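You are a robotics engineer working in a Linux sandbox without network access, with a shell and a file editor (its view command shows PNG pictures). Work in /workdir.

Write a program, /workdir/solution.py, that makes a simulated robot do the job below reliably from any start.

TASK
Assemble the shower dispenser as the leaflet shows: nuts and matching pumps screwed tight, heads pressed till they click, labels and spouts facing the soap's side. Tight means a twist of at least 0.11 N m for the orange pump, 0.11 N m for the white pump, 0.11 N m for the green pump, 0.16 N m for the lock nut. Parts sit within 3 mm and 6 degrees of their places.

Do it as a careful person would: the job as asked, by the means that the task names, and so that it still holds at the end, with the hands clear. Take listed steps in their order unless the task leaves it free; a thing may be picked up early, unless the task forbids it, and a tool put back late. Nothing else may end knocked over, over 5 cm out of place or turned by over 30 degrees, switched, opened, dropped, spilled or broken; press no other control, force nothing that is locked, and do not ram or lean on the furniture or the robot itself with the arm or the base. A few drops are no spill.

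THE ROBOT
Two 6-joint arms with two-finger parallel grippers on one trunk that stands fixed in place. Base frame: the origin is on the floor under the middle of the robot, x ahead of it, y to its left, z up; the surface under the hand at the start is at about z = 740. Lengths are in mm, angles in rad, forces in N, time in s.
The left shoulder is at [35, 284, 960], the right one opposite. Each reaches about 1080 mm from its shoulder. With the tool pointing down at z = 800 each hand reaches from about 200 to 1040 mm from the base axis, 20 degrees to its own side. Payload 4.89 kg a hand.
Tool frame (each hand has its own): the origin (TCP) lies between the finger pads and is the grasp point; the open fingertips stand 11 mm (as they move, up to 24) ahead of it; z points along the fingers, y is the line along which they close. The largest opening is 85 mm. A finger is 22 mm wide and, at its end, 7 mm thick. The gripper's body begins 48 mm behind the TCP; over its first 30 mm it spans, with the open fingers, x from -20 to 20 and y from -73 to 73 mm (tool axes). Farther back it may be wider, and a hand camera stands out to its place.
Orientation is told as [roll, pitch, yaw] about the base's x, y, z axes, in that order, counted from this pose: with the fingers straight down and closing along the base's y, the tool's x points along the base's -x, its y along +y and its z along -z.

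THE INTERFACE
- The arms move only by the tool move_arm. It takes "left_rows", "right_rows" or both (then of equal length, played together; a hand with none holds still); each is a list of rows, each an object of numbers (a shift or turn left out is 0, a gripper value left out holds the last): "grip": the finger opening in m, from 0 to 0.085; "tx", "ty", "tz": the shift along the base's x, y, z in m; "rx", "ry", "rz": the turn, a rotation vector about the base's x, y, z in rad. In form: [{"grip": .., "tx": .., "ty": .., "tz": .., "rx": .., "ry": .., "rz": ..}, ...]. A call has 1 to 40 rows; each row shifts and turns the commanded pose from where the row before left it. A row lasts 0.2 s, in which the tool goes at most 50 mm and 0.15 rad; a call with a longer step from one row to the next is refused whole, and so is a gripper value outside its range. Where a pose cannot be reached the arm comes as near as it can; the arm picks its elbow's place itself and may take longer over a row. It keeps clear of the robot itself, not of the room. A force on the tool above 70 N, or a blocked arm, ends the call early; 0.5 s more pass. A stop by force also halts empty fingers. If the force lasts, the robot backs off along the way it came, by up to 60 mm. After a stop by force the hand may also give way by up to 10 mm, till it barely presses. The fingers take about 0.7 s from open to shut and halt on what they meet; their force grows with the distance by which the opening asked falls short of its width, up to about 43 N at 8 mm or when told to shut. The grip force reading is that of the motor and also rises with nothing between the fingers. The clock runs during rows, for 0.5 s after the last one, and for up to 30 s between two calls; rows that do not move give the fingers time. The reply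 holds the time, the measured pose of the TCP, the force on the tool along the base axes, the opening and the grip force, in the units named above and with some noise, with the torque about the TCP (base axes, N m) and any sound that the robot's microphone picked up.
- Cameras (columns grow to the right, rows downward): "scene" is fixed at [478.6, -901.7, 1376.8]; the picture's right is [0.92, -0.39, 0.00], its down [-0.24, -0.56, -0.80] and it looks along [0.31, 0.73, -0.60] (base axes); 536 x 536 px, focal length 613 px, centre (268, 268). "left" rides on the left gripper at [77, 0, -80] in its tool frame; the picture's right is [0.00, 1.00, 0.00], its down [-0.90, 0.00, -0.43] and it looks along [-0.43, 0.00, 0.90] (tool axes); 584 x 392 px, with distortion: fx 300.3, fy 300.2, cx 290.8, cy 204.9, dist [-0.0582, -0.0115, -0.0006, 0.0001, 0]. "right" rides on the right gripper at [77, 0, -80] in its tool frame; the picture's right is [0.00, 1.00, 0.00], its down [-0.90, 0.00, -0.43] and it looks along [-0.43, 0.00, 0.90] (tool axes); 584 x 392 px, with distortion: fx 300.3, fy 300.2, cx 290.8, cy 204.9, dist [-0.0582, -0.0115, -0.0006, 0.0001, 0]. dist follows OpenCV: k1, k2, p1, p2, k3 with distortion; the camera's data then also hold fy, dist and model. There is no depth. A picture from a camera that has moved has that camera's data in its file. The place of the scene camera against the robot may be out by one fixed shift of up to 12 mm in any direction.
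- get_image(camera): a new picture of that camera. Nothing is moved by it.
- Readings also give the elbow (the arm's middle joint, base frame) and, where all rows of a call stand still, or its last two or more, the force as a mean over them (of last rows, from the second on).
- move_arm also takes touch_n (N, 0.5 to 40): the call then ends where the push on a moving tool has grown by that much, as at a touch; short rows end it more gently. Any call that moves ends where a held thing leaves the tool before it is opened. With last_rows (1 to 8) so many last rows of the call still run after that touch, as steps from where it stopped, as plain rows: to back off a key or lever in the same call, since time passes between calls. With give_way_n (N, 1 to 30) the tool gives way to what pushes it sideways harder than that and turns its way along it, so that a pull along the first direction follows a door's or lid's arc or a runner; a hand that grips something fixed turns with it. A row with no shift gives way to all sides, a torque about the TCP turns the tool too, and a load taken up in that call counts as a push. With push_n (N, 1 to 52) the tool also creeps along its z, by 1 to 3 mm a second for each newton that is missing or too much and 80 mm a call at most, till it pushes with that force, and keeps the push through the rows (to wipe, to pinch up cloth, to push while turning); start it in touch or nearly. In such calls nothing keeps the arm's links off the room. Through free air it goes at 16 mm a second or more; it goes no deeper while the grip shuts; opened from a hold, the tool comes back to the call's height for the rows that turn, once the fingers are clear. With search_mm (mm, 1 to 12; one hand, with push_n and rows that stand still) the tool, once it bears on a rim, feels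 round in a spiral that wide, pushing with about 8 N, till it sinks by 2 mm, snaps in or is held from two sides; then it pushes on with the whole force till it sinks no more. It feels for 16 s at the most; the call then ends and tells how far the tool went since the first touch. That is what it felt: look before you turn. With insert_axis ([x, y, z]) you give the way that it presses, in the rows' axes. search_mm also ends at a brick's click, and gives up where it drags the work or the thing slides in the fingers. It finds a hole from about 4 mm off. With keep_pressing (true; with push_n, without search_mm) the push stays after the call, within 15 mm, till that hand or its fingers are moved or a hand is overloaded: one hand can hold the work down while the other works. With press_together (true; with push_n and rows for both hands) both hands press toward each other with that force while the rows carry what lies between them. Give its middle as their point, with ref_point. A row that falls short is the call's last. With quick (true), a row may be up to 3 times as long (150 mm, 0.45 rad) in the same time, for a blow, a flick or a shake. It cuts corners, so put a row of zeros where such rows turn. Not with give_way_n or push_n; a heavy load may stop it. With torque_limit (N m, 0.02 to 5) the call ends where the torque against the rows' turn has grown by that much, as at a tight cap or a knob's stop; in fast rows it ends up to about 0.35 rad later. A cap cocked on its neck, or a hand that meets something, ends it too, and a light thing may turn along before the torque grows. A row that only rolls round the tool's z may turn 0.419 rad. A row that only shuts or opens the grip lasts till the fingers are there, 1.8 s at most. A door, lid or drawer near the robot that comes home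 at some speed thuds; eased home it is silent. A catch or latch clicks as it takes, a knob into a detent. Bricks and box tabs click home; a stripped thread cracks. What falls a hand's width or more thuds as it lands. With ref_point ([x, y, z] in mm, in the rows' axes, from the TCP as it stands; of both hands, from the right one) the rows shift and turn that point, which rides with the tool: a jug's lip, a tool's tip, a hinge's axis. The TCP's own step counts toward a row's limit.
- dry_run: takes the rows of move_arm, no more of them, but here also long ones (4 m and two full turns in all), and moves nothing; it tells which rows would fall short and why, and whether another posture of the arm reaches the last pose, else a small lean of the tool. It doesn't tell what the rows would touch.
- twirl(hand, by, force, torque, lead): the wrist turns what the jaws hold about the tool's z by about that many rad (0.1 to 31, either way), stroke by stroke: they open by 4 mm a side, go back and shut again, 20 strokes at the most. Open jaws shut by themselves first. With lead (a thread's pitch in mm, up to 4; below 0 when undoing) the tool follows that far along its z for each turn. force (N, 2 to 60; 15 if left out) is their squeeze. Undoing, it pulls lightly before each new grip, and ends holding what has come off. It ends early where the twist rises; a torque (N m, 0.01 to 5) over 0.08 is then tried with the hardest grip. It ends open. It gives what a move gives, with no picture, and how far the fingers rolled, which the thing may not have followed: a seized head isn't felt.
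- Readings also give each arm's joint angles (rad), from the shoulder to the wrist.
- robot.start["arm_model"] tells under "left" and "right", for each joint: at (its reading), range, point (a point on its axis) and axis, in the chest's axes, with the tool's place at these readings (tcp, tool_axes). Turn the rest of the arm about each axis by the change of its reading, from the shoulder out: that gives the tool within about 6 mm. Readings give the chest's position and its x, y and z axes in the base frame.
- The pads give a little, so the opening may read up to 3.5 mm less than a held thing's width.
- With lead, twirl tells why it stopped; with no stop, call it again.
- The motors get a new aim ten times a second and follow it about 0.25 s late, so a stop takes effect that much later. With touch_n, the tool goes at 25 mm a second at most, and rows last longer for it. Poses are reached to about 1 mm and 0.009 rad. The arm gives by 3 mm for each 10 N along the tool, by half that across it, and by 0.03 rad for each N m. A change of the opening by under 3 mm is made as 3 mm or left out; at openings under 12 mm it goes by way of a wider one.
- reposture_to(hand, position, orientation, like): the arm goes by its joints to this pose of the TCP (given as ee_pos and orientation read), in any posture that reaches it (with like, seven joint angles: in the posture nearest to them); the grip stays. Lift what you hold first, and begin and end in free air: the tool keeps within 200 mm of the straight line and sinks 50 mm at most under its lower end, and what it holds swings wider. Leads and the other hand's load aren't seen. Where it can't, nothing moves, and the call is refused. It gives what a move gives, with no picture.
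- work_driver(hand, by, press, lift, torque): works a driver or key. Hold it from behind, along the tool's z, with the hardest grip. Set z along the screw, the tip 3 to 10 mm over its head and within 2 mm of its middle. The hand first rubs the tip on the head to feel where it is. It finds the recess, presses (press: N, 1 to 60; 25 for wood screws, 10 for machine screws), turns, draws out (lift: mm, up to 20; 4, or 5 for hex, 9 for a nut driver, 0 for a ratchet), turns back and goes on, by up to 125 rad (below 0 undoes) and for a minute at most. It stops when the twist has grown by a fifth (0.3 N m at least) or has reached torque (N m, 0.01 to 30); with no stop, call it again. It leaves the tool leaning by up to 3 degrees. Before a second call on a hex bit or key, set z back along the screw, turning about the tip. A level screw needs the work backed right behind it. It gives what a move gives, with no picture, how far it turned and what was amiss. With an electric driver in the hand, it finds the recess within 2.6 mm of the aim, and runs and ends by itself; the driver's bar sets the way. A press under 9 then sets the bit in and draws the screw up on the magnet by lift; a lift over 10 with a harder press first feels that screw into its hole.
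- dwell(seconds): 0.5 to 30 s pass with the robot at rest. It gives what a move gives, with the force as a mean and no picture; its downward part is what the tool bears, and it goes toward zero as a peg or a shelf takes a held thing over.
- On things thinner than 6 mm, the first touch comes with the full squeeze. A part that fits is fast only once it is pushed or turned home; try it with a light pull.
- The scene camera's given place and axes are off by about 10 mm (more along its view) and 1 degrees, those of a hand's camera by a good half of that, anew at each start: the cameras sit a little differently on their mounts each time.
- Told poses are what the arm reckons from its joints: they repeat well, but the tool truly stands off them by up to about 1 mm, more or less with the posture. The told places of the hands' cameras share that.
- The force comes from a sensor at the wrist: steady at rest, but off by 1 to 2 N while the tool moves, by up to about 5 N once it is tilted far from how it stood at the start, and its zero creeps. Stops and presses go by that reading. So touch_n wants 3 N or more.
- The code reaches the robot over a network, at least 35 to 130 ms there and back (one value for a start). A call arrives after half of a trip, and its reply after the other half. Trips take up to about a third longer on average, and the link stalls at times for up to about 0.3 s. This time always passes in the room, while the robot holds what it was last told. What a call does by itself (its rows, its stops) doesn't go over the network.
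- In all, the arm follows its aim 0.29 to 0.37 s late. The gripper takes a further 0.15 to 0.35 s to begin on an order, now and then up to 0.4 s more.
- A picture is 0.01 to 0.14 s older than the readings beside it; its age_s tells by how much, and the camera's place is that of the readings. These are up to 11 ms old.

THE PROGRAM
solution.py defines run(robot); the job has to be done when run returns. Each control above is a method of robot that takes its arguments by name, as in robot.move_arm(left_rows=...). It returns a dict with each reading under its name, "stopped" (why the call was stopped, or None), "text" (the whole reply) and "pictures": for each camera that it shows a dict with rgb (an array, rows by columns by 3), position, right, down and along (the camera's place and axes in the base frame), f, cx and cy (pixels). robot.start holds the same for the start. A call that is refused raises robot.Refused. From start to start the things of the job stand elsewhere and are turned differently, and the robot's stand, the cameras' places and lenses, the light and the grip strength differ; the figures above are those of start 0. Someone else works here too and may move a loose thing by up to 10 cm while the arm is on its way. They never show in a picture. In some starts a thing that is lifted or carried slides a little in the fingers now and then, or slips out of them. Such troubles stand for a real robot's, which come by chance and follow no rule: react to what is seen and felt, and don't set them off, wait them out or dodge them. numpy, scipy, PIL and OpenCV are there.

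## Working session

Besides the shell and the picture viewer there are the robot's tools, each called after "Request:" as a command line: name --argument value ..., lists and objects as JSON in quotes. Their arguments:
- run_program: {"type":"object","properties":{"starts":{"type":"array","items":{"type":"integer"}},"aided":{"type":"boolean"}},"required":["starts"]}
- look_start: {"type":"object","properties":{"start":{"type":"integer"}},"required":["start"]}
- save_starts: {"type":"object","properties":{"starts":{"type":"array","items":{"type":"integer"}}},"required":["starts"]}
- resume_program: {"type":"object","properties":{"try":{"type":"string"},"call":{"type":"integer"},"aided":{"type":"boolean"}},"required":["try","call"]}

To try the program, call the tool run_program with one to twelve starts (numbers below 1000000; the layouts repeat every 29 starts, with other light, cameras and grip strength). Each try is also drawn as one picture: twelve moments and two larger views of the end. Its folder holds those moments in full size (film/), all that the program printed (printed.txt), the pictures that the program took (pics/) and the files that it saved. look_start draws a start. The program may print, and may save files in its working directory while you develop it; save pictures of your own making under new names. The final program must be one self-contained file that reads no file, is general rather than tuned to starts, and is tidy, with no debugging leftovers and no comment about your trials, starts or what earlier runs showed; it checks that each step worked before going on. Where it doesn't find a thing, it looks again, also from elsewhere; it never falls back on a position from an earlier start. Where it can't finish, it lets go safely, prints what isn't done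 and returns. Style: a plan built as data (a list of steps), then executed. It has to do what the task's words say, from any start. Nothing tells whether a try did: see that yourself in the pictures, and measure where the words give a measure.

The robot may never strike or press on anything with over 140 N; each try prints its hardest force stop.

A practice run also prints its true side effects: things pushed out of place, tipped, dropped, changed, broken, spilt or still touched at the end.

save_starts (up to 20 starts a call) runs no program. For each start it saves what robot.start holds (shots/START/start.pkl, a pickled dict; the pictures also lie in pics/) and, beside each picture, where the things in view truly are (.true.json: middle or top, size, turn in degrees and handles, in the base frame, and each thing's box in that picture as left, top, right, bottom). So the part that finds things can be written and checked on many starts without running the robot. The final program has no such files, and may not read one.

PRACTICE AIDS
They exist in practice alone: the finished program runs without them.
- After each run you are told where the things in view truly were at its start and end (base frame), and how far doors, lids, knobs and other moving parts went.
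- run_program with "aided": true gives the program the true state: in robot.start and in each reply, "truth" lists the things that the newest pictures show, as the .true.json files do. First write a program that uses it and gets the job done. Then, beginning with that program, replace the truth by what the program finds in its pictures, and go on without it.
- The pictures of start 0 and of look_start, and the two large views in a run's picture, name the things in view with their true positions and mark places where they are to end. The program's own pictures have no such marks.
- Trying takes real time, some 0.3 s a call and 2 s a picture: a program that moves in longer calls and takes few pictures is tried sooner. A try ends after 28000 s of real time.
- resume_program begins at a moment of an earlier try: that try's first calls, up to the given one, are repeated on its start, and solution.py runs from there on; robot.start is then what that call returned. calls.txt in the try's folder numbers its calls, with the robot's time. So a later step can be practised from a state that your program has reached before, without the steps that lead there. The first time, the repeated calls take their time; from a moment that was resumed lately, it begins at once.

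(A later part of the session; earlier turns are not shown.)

```bash
cd /workdir; ls; ls src dev; wc -l src/*.py; cat mk.sh
```

```text
__pycache__
dev
mk.sh
pics
runs
shots
solution.py
src
src_old1
start0
tab.py
dev:
aided.py
all.sh
ba0.py
ba1.py
base0.py
cal005.pkl
cal007.pkl
cam.py
common.py
fing.py
fing2.py
g2.py
gather.py
lib.py
meas.py
mont.py
mosaic.py
offline.py
ortho.py
ov_bar.pkl
ov_bottle.pkl
ov_dish.pkl
ov_head.pkl
ov_holder.pkl
ov_nut.pkl
ov_pump.pkl
ov_rack.pkl
ov_soap.pkl
show.py
t1.py
t1.txt
t2.py
t3.py
tcal.py
tfind.py
tkin.py
tplan.py
truth.py
tsph.py
tune.py
tunelib.py
x1.py
x2.py
x3.py
x4.py

src:
a_geom.py
b_kin.py
c_solid.py
d_parts.py
e_view.py
f_calib.py
g_world.py
g_z_find.py
h_hand.py
i_plan.py
k_job.py
   91 src/a_geom.py
  100 src/b_kin.py
   95 src/c_solid.py
   61 src/d_parts.py
  204 src/e_view.py
   79 src/f_calib.py
  146 src/g_world.py
  163 src/g_z_find.py
  123 src/h_hand.py
  157 src/i_plan.py
  157 src/k_job.py
 1376 total
#!/bin/bash
cd /workdir; cat src/*.py "$@" > solution.py; python -m py_compile solution.py
```

```bash
cd /workdir; cat src/a_*.py src/b_*.py src/c_*.py src/d_*.py
```

```text
"""Assembles the shower dispenser of the leaflet with two arms and their hand cameras.

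Lengths are in mm, angles in rad, forces in N. A pose is a 4 x 4 matrix in the base frame.
"""
import itertools
from dataclasses import dataclass, replace

import cv2
import numpy as np
from scipy import ndimage
from scipy.optimize import least_squares
from scipy.spatial import ConvexHull
from scipy.spatial.transform import Rotation

HANDS = ("left", "right")
TABLE = 740.0
OPEN = 85.0
UP = np.array([0.0, 0.0, 1.0])


class Failed(Exception):
    """A step did not work."""


# ---------------------------------------------------------------- poses

def shift(x=0.0, y=0.0, z=0.0):
    pose = np.eye(4)
    pose[:3, 3] = x, y, z
    return pose


def turn(x=0.0, y=0.0, z=0.0):
    """The pose that turns by the rotation vector (x, y, z)."""
    pose = np.eye(4)
    pose[:3, :3] = cv2.Rodrigues(np.array([x, y, z], float))[0]
    return pose


def inverse(pose):
    result = np.eye(4)
    result[:3, :3] = pose[:3, :3].T
    result[:3, 3] = -pose[:3, :3].T @ pose[:3, 3]
    return result


def carry(pose, points):
    return np.asarray(points, float) @ pose[:3, :3].T + pose[:3, 3]


def carry_spheres(poses, spheres):
    """The spheres (x, y, z, radius) at each of these poses."""
    poses = np.asarray(poses).reshape(-1, 4, 4)
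    centres = spheres[:, :3] @ poses[:, :3, :3].transpose(0, 2, 1) + poses[:, None, :3, 3]
    return np.concatenate([centres, np.broadcast_to(spheres[:, 3:], (*centres.shape[:2], 1))], 2)


def rotation_between(start, end):
    return Rotation.from_matrix(end[:3, :3] @ start[:3, :3].T).as_rotvec()


def distance(a, b):
    return float(np.linalg.norm(a[:3, 3] - b[:3, 3]))


def yaw_of(pose):
    return float(np.arctan2(pose[1, 0], pose[0, 0]))


def wrap(angle):
    return (angle + np.pi) % (2 * np.pi) - np.pi


def unit(vectors):
    vectors = np.asarray(vectors, float)
    return vectors / np.maximum(np.linalg.norm(vectors, axis=-1, keepdims=True), 1e-9)


def between(start, end, share):
    pose = turn(*rotation_between(start, end) * share) @ start
    pose[:3, 3] = start[:3, 3] + (end - start)[:3, 3] * share
    return pose


def line(start, end, step=20.0, angle=0.1):
    """Poses along the straight line from start (left out) to end."""
    count = int(max(distance(start, end) / step, np.linalg.norm(rotation_between(start, end)) / angle)) + 1
    return [between(start, end, number / count) for number in range(1, count + 1)]


DOWN = turn(y=np.pi)  # the tool at orientation [0, 0, 0]


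# ---------------------------------------------------------------- the arms' kinematics

class Kinematics:
    """One arm with its elbow up. Its joints: heading, shoulder, elbow, pitch, swing, roll."""

    def __init__(self, model, chest):
        points = np.array(model["point"]) + chest
        lateral = unit(model["axis"][1])
        self.base = points[0]
        self.offset = (points[5] - points[0]) @ lateral
        self.upper_offset = (points[1] - points[0]) @ lateral
        self.fore_offset = (points[3] - points[0]) @ lateral
        self.upper = np.linalg.norm(np.cross(points[3] - points[1], lateral))
        self.fore = np.linalg.norm(np.cross(points[4] - points[3], lateral))
        wrist = np.array(model["axis"][5])
        self.link = abs((points[6] - points[5]) @ wrist)
        self.hand = np.linalg.norm(np.cross(np.array(model["tcp"]) + chest - points[5], wrist))
        self.roll_limit = model["range"][6][1] - 0.08

    def joints(self, poses):
        """Joint angles for a stack of tool poses, and which poses are well within reach."""
        poses = np.asarray(poses).reshape(-1, 4, 4)
        along = poses[:, :3, 2]
        wrist = poses[:, :3, 3] - self.hand * along - self.base
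        radius = np.sqrt(np.maximum(wrist[:, 0] ** 2 + wrist[:, 1] ** 2 - self.offset ** 2, 1.0))
        heading = np.arctan2(wrist[:, 1], wrist[:, 0]) - np.arctan2(self.offset, radius)
        forward, lateral = self._plane(heading)
        link = unit(np.cross(along, lateral))
        pitch = np.arctan2(link[:, 2], (link * forward).sum(1))
        swing = np.arcsin(np.clip((along * lateral).sum(1), -1, 1))
        out, up = radius - self.link * np.cos(pitch), wrist[:, 2] - self.link * np.sin(pitch)
        cosine = (out ** 2 + up ** 2 - self.upper ** 2 - self.fore ** 2) / (2 * self.upper * self.fore)
        elbow = np.arccos(np.clip(cosine, -1, 1))
        shoulder = np.arctan2(out, up) - np.arctan2(self.fore * np.sin(elbow),
                                                    self.upper + self.fore * np.cos(elbow))
        roll = np.arctan2((poses[:, :3, 1] * link).sum(1), -(poses[:, :3, 0] * link).sum(1))
        fine = ((elbow > 0.22) & (elbow < 2.65) & (abs(swing) < 1.15) & (abs(roll) < self.roll_limit)
                & (pitch > -1.0) & (pitch < 1.5))
        return np.stack([heading, shoulder, elbow, pitch, swing, roll], 1), fine

    def poses(self, joints):
        return self._chain(joints)[0]

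    def within_reach(self, pose):
        """The pose, rolled back and drawn toward the arm's base as far as it takes."""
        roll = self.joints(pose)[0][0, 5]
        pose = pose @ turn(z=np.clip(roll, 0.02 - self.roll_limit, self.roll_limit - 0.02) - roll)
        inward = unit((self.base - pose[:3, 3]) * (1, 1, 0))
        tries = [shift(*inward * step) @ pose for step in range(0, 200, 4)]
        return tries[self.joints(tries)[1].argmax()]

    def sweep(self, start, end):
        """Poses from start (left out) to end, a row apart, along which all joints turn evenly."""
        ends = self.joints([start, end])[0]
        path = self.poses(np.linspace(*ends, 41))
        moves = np.linalg.norm(np.diff(path[:, :3, 3], axis=0), axis=1)
        turns = [np.linalg.norm(rotation_between(a, b)) for a, b in zip(path, path[1:])]
        count = int(np.ceil(40 * max(moves.max() / 40, max(turns) / 0.135)))
        return list(self.poses(np.linspace(*ends, max(count, 1) + 1))[1:-1]) + [end]

    def bulk(self, joints):
        """Spheres that cover the arm from shoulder to flange: centres per posture, and radii."""
        _, ends = self._chain(joints)
        centres, radii = [], []
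        for start, end, radius, count in ends:
            for share in np.linspace(0, 1, count):
                centres.append(start + (end - start) * share)
                radii.append(radius)
        return np.stack(centres, 1), np.array(radii)

    @staticmethod
    def _plane(heading):
        cos, sin, zero = np.cos(heading), np.sin(heading), np.zeros_like(heading)
        return np.stack([cos, sin, zero], 1), np.stack([-sin, cos, zero], 1)

    def _chain(self, joints):
        heading, shoulder, elbow, pitch, swing, roll = np.asarray(joints).reshape(-1, 6).T
        forward, lateral = self._plane(heading)

        def sloped(angle):
            return forward * np.sin(angle)[:, None] + UP * np.cos(angle)[:, None]

        knee = self.base + self.upper * sloped(shoulder)
        tip = knee + self.fore * sloped(shoulder + elbow)
        link = sloped(np.pi / 2 - pitch)
        wrist = tip + self.offset * lateral + self.link * link
        along = np.cross(lateral, link) * np.cos(swing)[:, None] + lateral * np.sin(swing)[:, None]
        side = np.cross(link, along)
        poses = np.tile(np.eye(4), (len(heading), 1, 1))
        poses[:, :3, 1] = side * np.cos(roll)[:, None] + link * np.sin(roll)[:, None]
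        poses[:, :3, 2] = along
        poses[:, :3, 0] = np.cross(poses[:, :3, 1], along)
        poses[:, :3, 3] = wrist + self.hand * along
        inward = np.sign(self.offset) * lateral
        upper, fore, outer = (lateral * o for o in (self.upper_offset, self.fore_offset, self.offset))
        return poses, [(self.base + upper, knee + upper, 62, 7), (knee + fore, tip + fore, 48, 8),
                       (tip + fore - 25 * inward, tip + outer, 46, 4),
                       (tip + outer - 25 * link, wrist, 46, 4), (wrist - 25 * along, wrist + 100 * along, 45, 5)]


# ---------------------------------------------------------------- shapes

FAR = 25.0  # larger gaps are all alike


def outline(length, width, corner, z, x=0.0, y=0.0):
    """A closed rectangle with round corners, level at height z."""
    points = []
    for quarter, (sx, sy) in enumerate(((1, 1), (-1, 1), (-1, -1), (1, -1))):
        for angle in (quarter + np.linspace(0, 1, 7 if corner else 1)) * np.pi / 2:
            points.append((x + sx * (length / 2 - corner) + corner * np.cos(angle),
                           y + sy * (width / 2 - corner) + corner * np.sin(angle), z))
    return np.array(points + points[:1])


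def ring(diameter, z, x=0.0, y=0.0):
    return outline(diameter, diameter, diameter / 2, z, x, y)


class Solid:
    """An upright block with round corners and, by `edge`, a rounded top and bottom."""

    def __init__(self, length, width, bottom, top, corner=0.0, edge=0.0, x=0.0, y=0.0, colour=None, traced=True,
                 blends=False):
        self.middle = np.array([x, y, (bottom + top) / 2])
        self.half = np.array([length, width, top - bottom]) / 2
        self.corner, self.colour = corner, colour
        self.traced = traced  # its outline shows as an edge
        self.blends = blends  # it looks like the table, and things may lie on it
        layers = []
        for angle in np.linspace(0, np.pi / 2, 4 if edge else 1):
            inset, rise = edge * (1 - np.cos(angle)), edge * (1 - np.sin(angle))
            for z in (bottom + rise, top - rise):
                layers.append(outline(length - 2 * inset, width - 2 * inset, max(corner - inset, 0), z, x, y))
        self.points = np.unique(np.vstack(layers).round(4), axis=0)
        self.faces = np.unique(ConvexHull(self.points).equations.round(3), axis=0)

    def gap(self, points):
        """The signed distance of points, given in the solid's frame."""
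        def outside(a, b):
            return np.hypot(a.clip(0), b.clip(0)) + np.maximum(a, b).clip(max=0)

        x, y, z = np.moveaxis(abs(points - self.middle) - self.half, -1, 0)
        return outside(outside(x + self.corner, y + self.corner) - self.corner, z)

    def samples(self):
        """Points that fill the solid evenly."""
        axes = [np.linspace(-half, half, int(half / 7) + 2) for half in self.half]
        grid = np.stack(np.meshgrid(*axes), -1).reshape(-1, 3)
        return self.middle + grid - unit(grid * (1, 1, 0)) * self.gap(self.middle + grid).clip(0)[:, None]

    def hides(self, eye, points):
        """Which points lie behind or inside this solid as seen from the eye."""
        rays = points - eye
        radius = np.linalg.norm(self.half)
        near = np.flatnonzero(np.linalg.norm(np.cross(unit(rays), self.middle - eye), axis=1) < radius)
        hidden = np.zeros(len(points), bool)
        if len(near):
            speed = rays[near] @ self.faces[:, :3].T
            speed[abs(speed) < 1e-9] = 1e-9
            time = -(self.faces[:, :3] @ eye + self.faces[:, 3] + 0.35) / speed
            enter = np.where(speed < 0, time, 0).max(1)
            hidden[near] = enter < np.where(speed > 0, time, 1).min(1).clip(max=1)
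        return hidden


def cylinder(diameter, bottom, top, **more):
    return Solid(diameter, diameter, bottom, top, corner=diameter / 2, **more)


class Shape:
    """Solids, and the curves on them that show as edges besides their outlines."""

    def __init__(self, solids, curves=()):
        self.solids, self.curves = solids, curves
        corners = np.vstack([solid.points for solid in solids])
        self.low, self.high = corners.min(0), corners.max(0)
        self.middle = (self.low + self.high) / 2
        self.points = np.vstack([solid.samples() for solid in solids])
        self.spheres = np.pad(self.points, ((0, 0), (0, 1)))

    def gaps(self, pose, spheres):
        """How far each sphere is from the shape at this pose; FAR where it is nowhere near."""
        gaps = np.full(len(spheres), FAR)
        corners = carry(pose, list(itertools.product(*zip(self.low, self.high))))
        near = np.arange(len(spheres))
        for axis in (1, 0, 2):
            at, reach = spheres[near, axis], spheres[near, 3] + FAR
            near = near[(at > corners[:, axis].min() - reach) & (at < corners[:, axis].max() + reach)]
        if len(near):
            local = carry(inverse(pose), spheres[near, :3])
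            gaps[near] = np.min([solid.gap(local) for solid in self.solids], 0) - spheres[near, 3]
        return gaps


# The rack's frame: x along the pockets, the tray toward -y, the origin on the table under the middle pocket.
PITCH, POST, FLOOR, TRAY = 72.0, 126.0, 6.0, -66.0
SHOULDER, BOTTLE_TOP, STUD_TOP, BAR_THICKNESS = 100.0, 126.0, 125.3, 5.0
COLLAR = 14.2  # the radius of a pump's collar


def rack_shape():
    solids = [Solid(280, 66, 0, 5.5, y=2.4, colour="steel", traced=False),
              Solid(99.7, 69, 0, 5.5, y=-65.1, colour="steel", traced=False),
              Solid(280, 1.8, 5.5, 65.6, y=34.7, traced=False)]
    rim = [(140, 33.8), (140, -30.6), (49.8, -30.6), (49.8, -99.6), (0, -99.6)]
    lip = [(12, 28.1), (38.5, 28.1), (38.5, -28.1), (12, -28.1), (12, -31.1), (41.5, -31.1), (41.5, 31.1), (12, 31.1)]
    curves = [outline(280, 1.8, 0, 65.6, y=34.7), outline(200.4, 56.4, 0, 21.1)]
    for side in (-1, 1):
        solids += [cylinder(11.5, 5.5, 106.5, x=side * POST), cylinder(5.8, 106.5, STUD_TOP, x=side * POST),
                   Solid(200.4, 3, 5.5, 21.1, y=side * 26.7, traced=False),
                   Solid(3, 62.2, 5.5, 12.1, x=side * 40, y=TRAY, traced=False)]
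        curves += [np.array([(side * 140, 33.8, 65.6)] + [(side * x, y, 5.5) for x, y in rim]),
                   np.array([(side * x, TRAY + y, 12.1) for x, y in lip + lip[:1]]),
                   outline(15.6, 50.4, 0, 21.1, side * PITCH / 2)]
    for x in (-PITCH, 0, PITCH):
        curves.append(outline(50.4, 50.4, 0, 21.1, x))
        solids += [Solid(3, 50.4, 5.5, 21.1, x=x + side * 26.7, traced=False) for side in (-1, 1)]
    return Shape(solids, curves)


def bottle_shape(colour):
    """The label is on the face toward -y."""
    return Shape([Solid(47.2, 47.2, 0, SHOULDER, corner=4.5, edge=3, colour=colour + " black"),
                  cylinder(22, SHOULDER, BOTTLE_TOP)], [ring(16.5, BOTTLE_TOP), ring(22, BOTTLE_TOP)])


def pump_shape(colour):
    """The origin is the middle of the collar, the stem points along z."""
    return Shape([cylinder(2 * COLLAR, -8.9, 8.9, edge=1, colour=colour), cylinder(13.6, 8.9, 17, colour=colour),
                  cylinder(7.5, 17, 25.7, edge=1.5, colour=colour), cylinder(10, -25, -8.9, colour="white"),
                  cylinder(5, -71, -25, colour="white")])


RACK = rack_shape()
BAR = Shape([Solid(279.5, 39.6, 0, BAR_THICKNESS, corner=8, colour="black")],
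            [ring(25.3, BAR_THICKNESS, x) for x in (-PITCH, 0, PITCH)]
            + [ring(7.8, BAR_THICKNESS, x) for x in (-POST, POST)])
BAR_REST = Shape([Solid(85, 14, 0, 12)] + [Solid(11, 60, 0, 12, x=x) for x in (-37, 37)])
NUT = Shape([cylinder(23.5, 0, 14, colour="steel", traced=False)], [ring(22.8, 14), ring(6, 14)])
HEAD = Shape([cylinder(23.8, 11, 20.8, edge=1.5, colour="black"), cylinder(16.5, 0, 11, colour="black"),
              Solid(6.8, 21.6, 13.2, 20, corner=1, edge=1, y=-18.8, colour="black")])  # the spout points to -y
DISH = Shape([Solid(74.2, 53.6, 3, 16, corner=8, colour="teal"), Solid(70, 50, 0, 3, corner=6, traced=False)],
             [outline(69, 48.5, 5.5, 16)])
SOAP = Shape([Solid(60.8, 39.2, 0, 21.5, corner=5.8, edge=4, colour="pink")])
HOLDER = Shape([Solid(189.5, 46.5, 69, 74, corner=6), Solid(189.5, 69.5, 0, 6.5, corner=2, blends=True)]
               + [Solid(7.5, 46.5, 6.5, 69, x=x) for x in (-90, 90)]
               + [cylinder(16, 72, 73.5, x=x, colour="creased", traced=False) for x in (-60, 0, 60)],
               [ring(14, 74, x) for x in (-60, 0, 60)])

# What nuts, pumps and heads go onto, each in the frame of the part when it is home.
STUD = Shape([cylinder(5.8, 0.5, 14.3)], [ring(5.8, 14.3)])
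NECK = Shape([cylinder(22, -16, 4.5)], [ring(16.5, 4.5), ring(22, 4.5)])
STEM = Shape([cylinder(2 * COLLAR, -26.7, -8.9, edge=1), cylinder(13.6, -8.9, -0.8), cylinder(7.5, -0.8, 7.9, edge=1.5)])
```

```bash
cd /workdir; cat src/e_*.py src/f_*.py src/g_world.py
```

```text
# ---------------------------------------------------------------- pictures

EDGE_WEIGHT = 0.3  # neighbouring edge points err alike, so each counts for less than one


def fingertip(opening):
    """How far the fingertips stand ahead of the TCP at this opening."""
    return np.sqrt(57.5 ** 2 - (opening / 2 - 5.5) ** 2) - 33.0


def finger_hulls(opening):
    """Convex pieces of both fingers in the tool frame."""
    inner, tip = opening / 2, fingertip(opening)
    pieces = [[(11, inner, tip), (11, inner + 7, tip), (11, inner, tip - 38), (11, inner + 7, tip - 38)],
              [(8, inner + 7, tip - 3), (8, inner + 14, tip - 14), (8, inner + 7, tip - 40), (8, inner + 18, tip - 40)],
              [(20, inner + 2, tip - 40), (20, inner + 18, tip - 35), (20, 76, -46), (20, 76, -80), (20, 10, -80)]]
    return [np.array([(sx * x, sy * y, z) for x, y, z in piece for sx in (1, -1)])
            for piece in pieces for sy in (1, -1)]


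class View:
    """A picture from a hand camera. `mount` corrects the camera's told place on the hand."""

    def __init__(self, picture, tool, opening, mount, offset=0.0):
        self.rgb = picture["rgb"]
        self.smooth = cv2.GaussianBlur(self.rgb.astype(np.float32), (0, 0), 0.7)
        self.size = np.array(self.rgb.shape[1::-1])
        self.focal = np.array([picture["f"], picture.get("fy", picture["f"])])
        self.centre = np.array([picture["cx"], picture["cy"]]) - 0.5
        self.lens = np.array(picture.get("dist", np.zeros(5)), float)
        self.told = shift(*np.array(picture["position"]) + offset)
        axes = np.stack([picture[axis] for axis in ("right", "down", "along")], 1)
        self.told[:3, :3] = Rotation.from_matrix(axes).as_matrix()
        self.tool, self.opening = tool, opening
        self.wood = None  # the table's colour in this camera
        self.remount(mount)

    def remount(self, mount):
        self.pose = self.told @ mount
        self.eye = self.pose[:3, 3]
        fingers = np.zeros(self.rgb.shape[:2], np.uint8)
        for hull in finger_hulls(self.opening):
            dense = (hull[:, None] + (hull[None] - hull[:, None]) * np.linspace(0, 1, 9)[:, None, None, None])
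            pixels = self.project(carry(self.tool, dense.reshape(-1, 3)))
            cv2.fillConvexPoly(fingers, cv2.convexHull(pixels.round().astype(np.int32)), 1)
        self.free = cv2.dilate(fingers, np.ones((7, 7), np.uint8)) == 0
        self.free[[0, 1, -2, -1]] = self.free[:, [0, 1, -2, -1]] = False

    def cover(self, solids, pose):
        """The pixels that these solids take up, with a margin."""
        covered = np.zeros(self.free.shape, np.uint8)
        for solid in solids:
            cv2.fillConvexPoly(covered, cv2.convexHull(self.project(carry(pose, solid.points)).round().astype(np.int32)), 1)
        return cv2.dilate(covered, np.ones((5, 5), np.uint8)) > 0

    def project(self, points, pose=None):
        pose = self.pose if pose is None else pose
        local = (points - pose[:3, 3]) @ pose[:3, :3]
        flat = local[..., :2] / np.maximum(local[..., 2:], 1.0)
        x, y = np.moveaxis(flat / np.maximum(np.linalg.norm(flat, axis=-1, keepdims=True) / 1.6, 1), -1, 0)
        k1, k2, p1, p2, k3 = self.lens
        square = x * x + y * y
        gain = 1 + square * (k1 + square * (k2 + square * k3))
        bent = np.stack([x * gain + 2 * p1 * x * y + p2 * (square + 2 * x * x),
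                         y * gain + 2 * p2 * x * y + p1 * (square + 2 * y * y)], -1)
        return bent * self.focal + self.centre

    def rays(self, pixels):
        """Directions through these pixels in the camera's frame."""
        bent = ((np.asarray(pixels, float) - self.centre) / self.focal).reshape(-1, 1, 2)
        flat = cv2.undistortPoints(bent, np.eye(3), self.lens).reshape(-1, 2)
        return np.c_[flat, np.ones(len(flat))]

    def index(self, pixels):
        """Rows and columns of these pixels; those outside fall on the border, which is never free."""
        whole = np.clip(pixels.round().astype(int), 0, self.size - 1)
        return whole[..., 1], whole[..., 0]

    def contrast(self, pixels, normals, offsets, image=None):
        """How sharply the colour changes along each normal, at these offsets from each pixel."""
        image = self.smooth if image is None else image
        along = pixels[:, None] + normals[:, None] * offsets[None, :, None]
        tangents = normals[:, None, ::-1] * (1, -1)
        change = 0
        for side, sign in itertools.product((-1, 0, 1), (-1, 1)):
            at = (along + side * tangents + sign * 0.7 * normals[:, None]).astype(np.float32)
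            change = change + sign * cv2.remap(image, at, None, cv2.INTER_CUBIC, borderMode=cv2.BORDER_REPLICATE)
        return np.linalg.norm(change, axis=-1) / 4.2


def trace(view, shape, pose, spacing=3.0):
    """Points along the edges that the shape would show, and the edges' directions there."""
    curves = [carry(pose, curve) for curve in shape.curves]
    for solid in shape.solids:
        if solid.traced:
            points = carry(pose, solid.points)
            local = (points - view.eye) @ view.pose[:3, :3]
            flat = local[:, :2] / np.maximum(local[:, 2:], 1.0)
            order = cv2.convexHull(flat.astype(np.float32), returnPoints=False).ravel()
            curves.append(points[np.r_[order, order[0]]])
    points, directions = [], []
    for curve in curves:
        steps = np.diff(curve, axis=0)
        rays = unit(curve - view.eye)
        run = np.r_[0, np.cumsum(np.linalg.norm(np.diff(rays, axis=0), axis=1) * view.focal[0] + 1e-9)]
        stations = np.arange(spacing / 2, run[-1], spacing)
        piece = np.searchsorted(run, stations) - 1
        points.append(curve[piece] + steps[piece] * ((stations - run[piece]) / np.diff(run)[piece])[:, None])
        directions.append(unit(steps[piece]))
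    return np.vstack(points), np.vstack(directions)


def in_sight(view, points, bodies):
    """Which points are in the picture and hidden neither by the fingers nor by these (shape, pose) pairs."""
    seen = view.free[view.index(view.project(points))]
    for shape, pose in bodies:
        back = inverse(pose)
        eye, local = carry(back, view.eye), carry(back, points)
        for solid in shape.solids:
            seen[seen] = ~solid.hides(eye, local[seen])
    return seen


def normals_of(view, points, directions):
    tangents = unit(view.project(points + 0.2 * directions) - view.project(points - 0.2 * directions))
    return tangents[:, ::-1] * (1, -1)


def peaks_of(contrast, offsets):
    """Places and weights of the local maxima in each row; the weight is 0 elsewhere."""
    before, here, after = contrast[:, :-2], contrast[:, 1:-1], contrast[:, 2:]
    peak = (here >= before) & (here > after) & (here > 3.0)
    bend = np.minimum(before - 2 * here + after, -1e-6)
    places = offsets[1:-1] + np.clip((before - after) / (2 * bend), -0.5, 0.5) * (offsets[1] - offsets[0])
    return places, peak * here / (here + 12.0)


def best_step(slope, places, weights, offsets, so_far, search):
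    """The change of pose that brings most edge points onto peaks, and the share of points that it brings there.

    `slope` tells by how many pixels each point moves for each part of the change.
    """
    rows, starts = np.arange(len(slope)), np.zeros((1, slope.shape[1]))

    def pulls(step, width):
        return weights * np.exp(-0.5 * ((places - (slope @ step)[:, None]) / width) ** 2)

    def refined(step):
        for width in (1.3, 1.0, 1.0, 0.8, 0.7, 0.7):
            pull = pulls(step, width)
            best = pull.argmax(1)
            weighted = slope * pull[rows, best][:, None] * EDGE_WEIGHT
            step = np.linalg.solve(weighted.T @ slope + np.eye(len(step)), weighted.T @ places[rows, best] - so_far)
        return step

    if search:
        profile = ndimage.gaussian_filter1d(ndimage.maximum_filter1d(weights, 3), 1.5, mode="constant")
        tries = np.vstack([starts, np.random.default_rng(0).normal(size=(1500, slope.shape[1]))])
        some = rows[::len(rows) // 800 + 1]
        columns = ((tries @ slope[some].T - offsets[1]) * 2).round().astype(int).clip(0, profile.shape[1] - 1)
        starts = np.vstack([starts, tries[np.argsort(-profile[some, columns].sum(1))[:8]]])
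    step = max(map(refined, starts),
               key=lambda step: EDGE_WEIGHT * pulls(step, 0.7).max(1).sum() - ((so_far + step) ** 2).sum() / 2)
    return step, float((pulls(step, 1.0) > 0.6 * weights.clip(0.3)).any(1).mean())


def fit_edges(shape, pose, views, spread, others=(), frame=None):
    """Lays the shape's edges on those in the pictures.

    `spread` tells how far the pose may be off: three shifts and three turns about the axes of `frame`
    (the base's at the shape's origin if left out). Returns the pose and the share of edges that were found.
    """
    spread = np.array(spread, float)
    loose = np.flatnonzero(spread)
    frame = shift(*pose[:3, 3]) if frame is None else frame
    total = np.zeros(len(loose))
    start, share = pose, 0.0

    def moved(amounts):
        full = np.zeros(6)
        full[loose] = amounts * spread[loose]
        return frame @ shift(*full[:3]) @ turn(*full[3:]) @ inverse(frame)

    for reach, search in ((16, True), (4, False), (3, False)):
        offsets = np.arange(-reach, reach + 0.1, 0.5)
        slopes, contrasts = [], []
        for view in views:
            points, directions = trace(view, shape, pose)
            seen = in_sight(view, points, [(shape, pose), *others])
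            if seen.sum() < 6:
                continue
            points, directions = points[seen], directions[seen]
            pixels, normals = view.project(points), normals_of(view, points, directions)
            slopes.append(np.stack([((view.project(carry(moved(0.01 * e), points)) - pixels) * normals).sum(1) * 100
                                    for e in np.eye(len(loose))], 1))
            contrasts.append(view.contrast(pixels, normals, offsets))
        if not slopes:
            return pose, 0.0
        step, share = best_step(np.vstack(slopes), *peaks_of(np.vstack(contrasts), offsets), offsets, total, search)
        total += step
        pose = moved(total) @ start
    return pose, share


# ---------------------------------------------------------------- where a hand camera really sits

# Edges of an open finger that show against the room: both ends, y counted from the pad.
FINGER_EDGES = (((10, 1.5, 8.7), (10, 5.5, 8.7)), ((5, 0, 11), (-5, 0, 11)), ((-11, 0, 4), (-11, 0, -22)))


def matched_rays(views):
    """Features seen in two views: the views' numbers and the rays in each."""
    sift, matcher = cv2.SIFT_create(2000, contrastThreshold=0.015), cv2.BFMatcher()
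    found = []
    for view in views:
        mask = cv2.erode(view.free.astype(np.uint8), np.ones((25, 25), np.uint8))
        spots, descriptors = sift.detectAndCompute(cv2.cvtColor(view.rgb, cv2.COLOR_RGB2GRAY), mask)
        small = np.array([spot.size < 12 for spot in spots])
        found.append((view.rays(np.array([spot.pt for spot in spots])[small] - 0.25), descriptors[small]))
    pairs = []
    for i, j in itertools.combinations(range(len(views)), 2):
        back = [match.trainIdx for match in matcher.match(found[j][1], found[i][1])]
        for best, second in matcher.knnMatch(found[i][1], found[j][1], k=2):
            ray_a, ray_b = found[i][0][best.queryIdx], found[j][0][best.trainIdx]
            rides_along = np.linalg.norm(ray_a - ray_b) < 0.03
            if best.distance < 0.75 * second.distance and back[best.trainIdx] == best.queryIdx and not rides_along:
                pairs.append((i, j, ray_a, ray_b))
    return [np.array(column) for column in zip(*pairs)]


def finger_marks(views, camera):
    """Points on the fingers' edges, the pixels at which they show, and the edges' outward normals."""
    view, half = views[0], np.mean([v.opening for v in views]) / 2
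    backlit = np.sort([v.smooth for v in views], 0)[-3:].mean(0)
    edges = [carry(view.tool, (np.linspace(*ends, 9) + (0, half, 0)) * (1, side, 1))
             for ends in FINGER_EDGES for side in (1, -1)]
    points = np.vstack(edges)
    normals = normals_of(view, points, np.repeat([unit(edge[-1] - edge[0]) for edge in edges], 9, 0))
    pads = [carry(view.tool, (0, side * (half + 2), -5)) for _ in FINGER_EDGES for side in (1, -1)]
    normals *= np.sign(((view.project(points) - view.project(np.repeat(pads, 9, 0))) * normals).sum(1))[:, None]
    shifts = np.array(list(itertools.product(np.arange(-16, 16.1, 1.0), repeat=3)))
    pixels = view.project(points - shifts[:, None], camera)
    light = np.log(backlit.mean(2) + 10)
    step = light[view.index(pixels + 3 * normals)] - light[view.index(pixels - 3 * normals)]
    pixels = pixels[np.tanh(step).sum(1).argmax()]
    offsets = np.arange(-6, 6.1, 0.5)
    places, weights = peaks_of(view.contrast(pixels, normals, offsets, backlit), offsets)
    seen = np.median(places[np.arange(len(points)), weights.argmax(1)].reshape(-1, 9), 1)
    return points, pixels + normals * np.repeat(seen, 9)[:, None], normals


def calibrate(views):
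    """The mount's error, from features shared by these views and from where the open fingers show."""
    first, second, rays_a, rays_b = matched_rays(views)
    told = np.array([view.told for view in views])
    camera = views[0].tool @ np.mean([inverse(view.tool) @ view.told for view in views], 0)
    points, pixels, normals = finger_marks(views, camera)

    def mount(x):
        return shift(*x[:3]) @ turn(*x[3:] / 1000)

    def errors(x):
        """In pixels: how far matched rays miss each other, and how far the fingers are off."""
        poses = told @ mount(x)
        a, b = poses[first], poses[second]
        ray_a, ray_b = (np.einsum("nij,nj->ni", p[:, :3, :3], rays) for p, rays in ((a, rays_a), (b, rays_b)))
        base = b[:, :3, 3] - a[:, :3, 3]
        plane_a, plane_b = np.cross(base, ray_b), np.cross(base, ray_a)
        slope = sum((np.einsum("nij,ni->nj", p[:, :3, :2], plane) ** 2).sum(1)
                    for p, plane in ((a, plane_a), (b, plane_b)))
        return (views[0].focal[0] * (ray_a * plane_a).sum(1) / np.sqrt(slope + 1e-9),
                ((views[0].project(points, camera @ mount(x)) - pixels) * normals).sum(1))

    def weighted(x, weights):
        miss, off = errors(x)
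        return np.r_[weights * miss, 1.5 * off, x / 10]

    x = least_squares(weighted, np.zeros(6), args=(0.0,), method="lm").x
    for scale in (6, 4, 2, 1, 0.6, 0.4, 0.4):
        x = least_squares(weighted, x, args=(1 / (1 + (errors(x)[0] / scale) ** 2),), method="lm").x
    return mount(x)


# ---------------------------------------------------------------- the things of the job

@dataclass(eq=False)
class Grasp:
    pose: np.ndarray  # of the tool in the thing's frame
    width: float
    cost: float
    seats: bool  # it is firm and exact enough for seating the thing

    @property
    def wide(self):
        return min(self.width + 14, OPEN)

    @property
    def loose(self):
        return min(self.width + 8, OPEN)


def grasps(height, width, yaws, depths, tilts=range(-45, 46, 15), sides=(0,), frame=shift(), seats=True):
    """Ways to close on a thing at this height, the fingertips reaching past it by one of the depths."""
    return [Grasp(frame @ shift(z=height) @ turn(z=np.radians(yaw)) @ shift(x=side) @ turn(y=np.radians(tilt)) @ DOWN
                  @ shift(z=depth - fingertip(width)), width, 0.05 * rank + 0.01 * abs(side) + (not seats), seats)
            for yaw in yaws for tilt in tilts for side in sides for rank, depth in enumerate(depths)]


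@dataclass(eq=False)
class Kind:
    name: str
    shape: Shape
    grasps: list = ()
    rests: tuple = (shift(),)  # how it lies on the table, and how else after a fall
    turns: int = 1  # how many turns about z leave it alike
    labelled: bool = False  # only a label tells its four sides apart
    clear: float = 0.7  # the share of its edges that shows in most light
    entry: float = 0.0  # from how far above its seat it is lowered
    drop: float = 0.0  # how far above its seat it may be let go
    lean: float = 1.4  # how far the tool may lean when it sets it there
    perch: float = 0.0  # how far above its seat it stands till it is screwed or pressed home
    mate: Shape = None  # what it goes onto, in the seat's frame

    def fit(self, pose, views, reach, others):
        """The pose, up to about `reach` from this one along the table, that fits the views best, and how well."""
        radius = np.linalg.norm(np.ptp(carry(pose, self.shape.points)[:, :2], axis=0)) / 2
        if abs(pose[2, 2]) > 0.9:
            return fit_edges(self.shape, pose, views, (reach, reach, 0, 0, 0, reach / radius), others)
        frame = shift(*pose[:3, 3]) @ turn(z=np.arctan2(pose[1, 2], pose[0, 2]))  # lying, maybe propped up
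        return fit_edges(self.shape, pose, views, (reach, reach, 0.8 * reach, 0, reach / 60, reach / radius), others, frame)


COLOURS = ("orange", "white", "green")
LYING = turn(y=np.pi / 2)
QUARTERS = range(0, 360, 90)
FINE_TILTS = range(-40, 41, 8)
PUMP_GRASPS = (grasps(0, 2 * COLLAR, (0, 180), (10, 7), range(-150, 151, 15))
               + grasps(11, 17.8, (90, 270), (3,), range(-15, 16, 15), frame=inverse(LYING), seats=False)
               + grasps(-23, 10, (0, 180), (7,), range(45, 136, 15), seats=False)
               + grasps(-23, 10, (0, 180), (7,), range(-135, -44, 15), seats=False))
KINDS = {kind.name: kind for kind in (
    Kind("rack", RACK, [grasp for x in (-PITCH / 2, PITCH / 2) for grasp in
                        grasps(16, 21.6, (90, 270), (6,), range(-30, 31, 10), frame=shift(x=x))]),
    Kind("holder", HOLDER, turns=2, clear=0.58),
    Kind("bar rest", BAR_REST, turns=2),
    *(Kind(colour + " bottle", bottle_shape(colour), grasps(90, 47.4, QUARTERS, (14, 9)),
           (shift(), shift(z=23.6) @ LYING), labelled=True, entry=75) for colour in COLOURS),
    Kind("bar", BAR, grasps(2.5, 39.6, (0, 180), (4, 1), range(-30, 31, 10)), (shift(z=11.5), shift()),
         turns=2, entry=42, drop=2.5),
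    Kind("nut", NUT, grasps(7, 23.5, range(0, 360, 20), (4.5,)), (shift(), shift(z=11.7) @ LYING),
         turns=6, clear=0.8, entry=25, lean=0.02, perch=6, mate=STUD),
    *(Kind(colour + " pump", pump_shape(colour), PUMP_GRASPS, (shift(z=COLLAR) @ LYING,),
           turns=24, entry=72, perch=14.5, mate=NECK) for colour in COLOURS),
    Kind("head", HEAD, grasps(15, 23.8, [side * yaw for yaw in range(45, 136, 15) for side in (1, -1)], (8,)),
         entry=20, lean=0.02, perch=4.7, mate=STEM),
    Kind("dish", DISH, grasps(13, 74.2, (90, 270), (4.5, 3), FINE_TILTS, (0, -8, 8)) + grasps(11, 53.6, (0, 180), (5,)),
         turns=2, clear=0.62, entry=25, drop=1.5),
    Kind("soap", SOAP, grasps(15, 60.8, (90, 270), (4,), FINE_TILTS, (0, -6, 6)) + grasps(15, 39.2, (0, 180), (4,)),
         turns=2, entry=30, drop=5))}
INVENTORY = ("rack", "bar", "orange bottle", "green bottle", "white bottle", "dish", "soap", "holder",
             "head", "head", "head", "orange pump", "green pump", "nut", "nut", "white pump")
TALLEST, STANDS = 190.0, 275.0  # the heights of the finished dispenser and of the stands behind it


@dataclass(eq=False)
class Thing:
    kind: Kind
    pose: np.ndarray = None  # None while it is in a hand or lost
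    seat: np.ndarray = None  # its pose in the rack's frame, once it is mounted

    @property
    def middle(self):
        return carry(self.pose, self.kind.shape.middle)


@dataclass(eq=False)
class World:
    """What is known to lie on the table."""
    things: list
    table: list = ()  # points (x, y) that are known to be on the table
    wall: tuple = ((0.0,), (2000.0,))  # for some y, the x at which the stands at the back begin
    side: float = -np.inf  # the y at which the side table begins

    @property
    def rack(self):
        return self.named("rack")[0]

    def wall_at(self, y):
        return np.interp(y, *self.wall)

    def named(self, name):
        return [thing for thing in self.things if thing.kind.name == name]

    def placed(self, *skip):
        return [thing for thing in self.things if thing.pose is not None and thing not in skip]

    def loose(self):
        """The parts that lie on the table."""
        return [thing for thing in self.placed(self.rack) if thing.kind.grasps and thing.seat is None]

    def bodies(self, *skip):
        return [(thing.kind.shape, thing.pose) for thing in self.placed(*skip)]

    def changed(self, without=(), more=()):
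        """A world like this one in which to try something out."""
        return replace(self, things=[thing for thing in self.things if thing not in without] + list(more))

    def move_rack(self, pose):
        self.rack.pose = pose
        for thing in self.things:
            if thing.seat is not None:
                thing.pose = pose @ thing.seat

    def gaps(self, spheres, *skip):
        """For each set of spheres, the least distance from the things and the stands."""
        height = spheres[..., 2] - spheres[..., 3] - TABLE
        recess = np.clip(0.15 * (spheres[..., 2] - TABLE), 0, 35)
        gaps = np.maximum(self.wall_at(spheres[..., 1]) + recess - spheres[..., 0] - spheres[..., 3], height - STANDS + 18)
        low = height < TALLEST + FAR
        near = spheres[low]
        gaps[low] = np.min([gaps[low]] + [shape.gaps(pose, near) for shape, pose in self.bodies(*skip)], 0)
        return gaps.min(-1).clip(max=FAR)


def heights(spheres):
    """For each set of spheres, the least distance from the table."""
    return (spheres[..., 2] - spheres[..., 3]).min(-1) - TABLE
```

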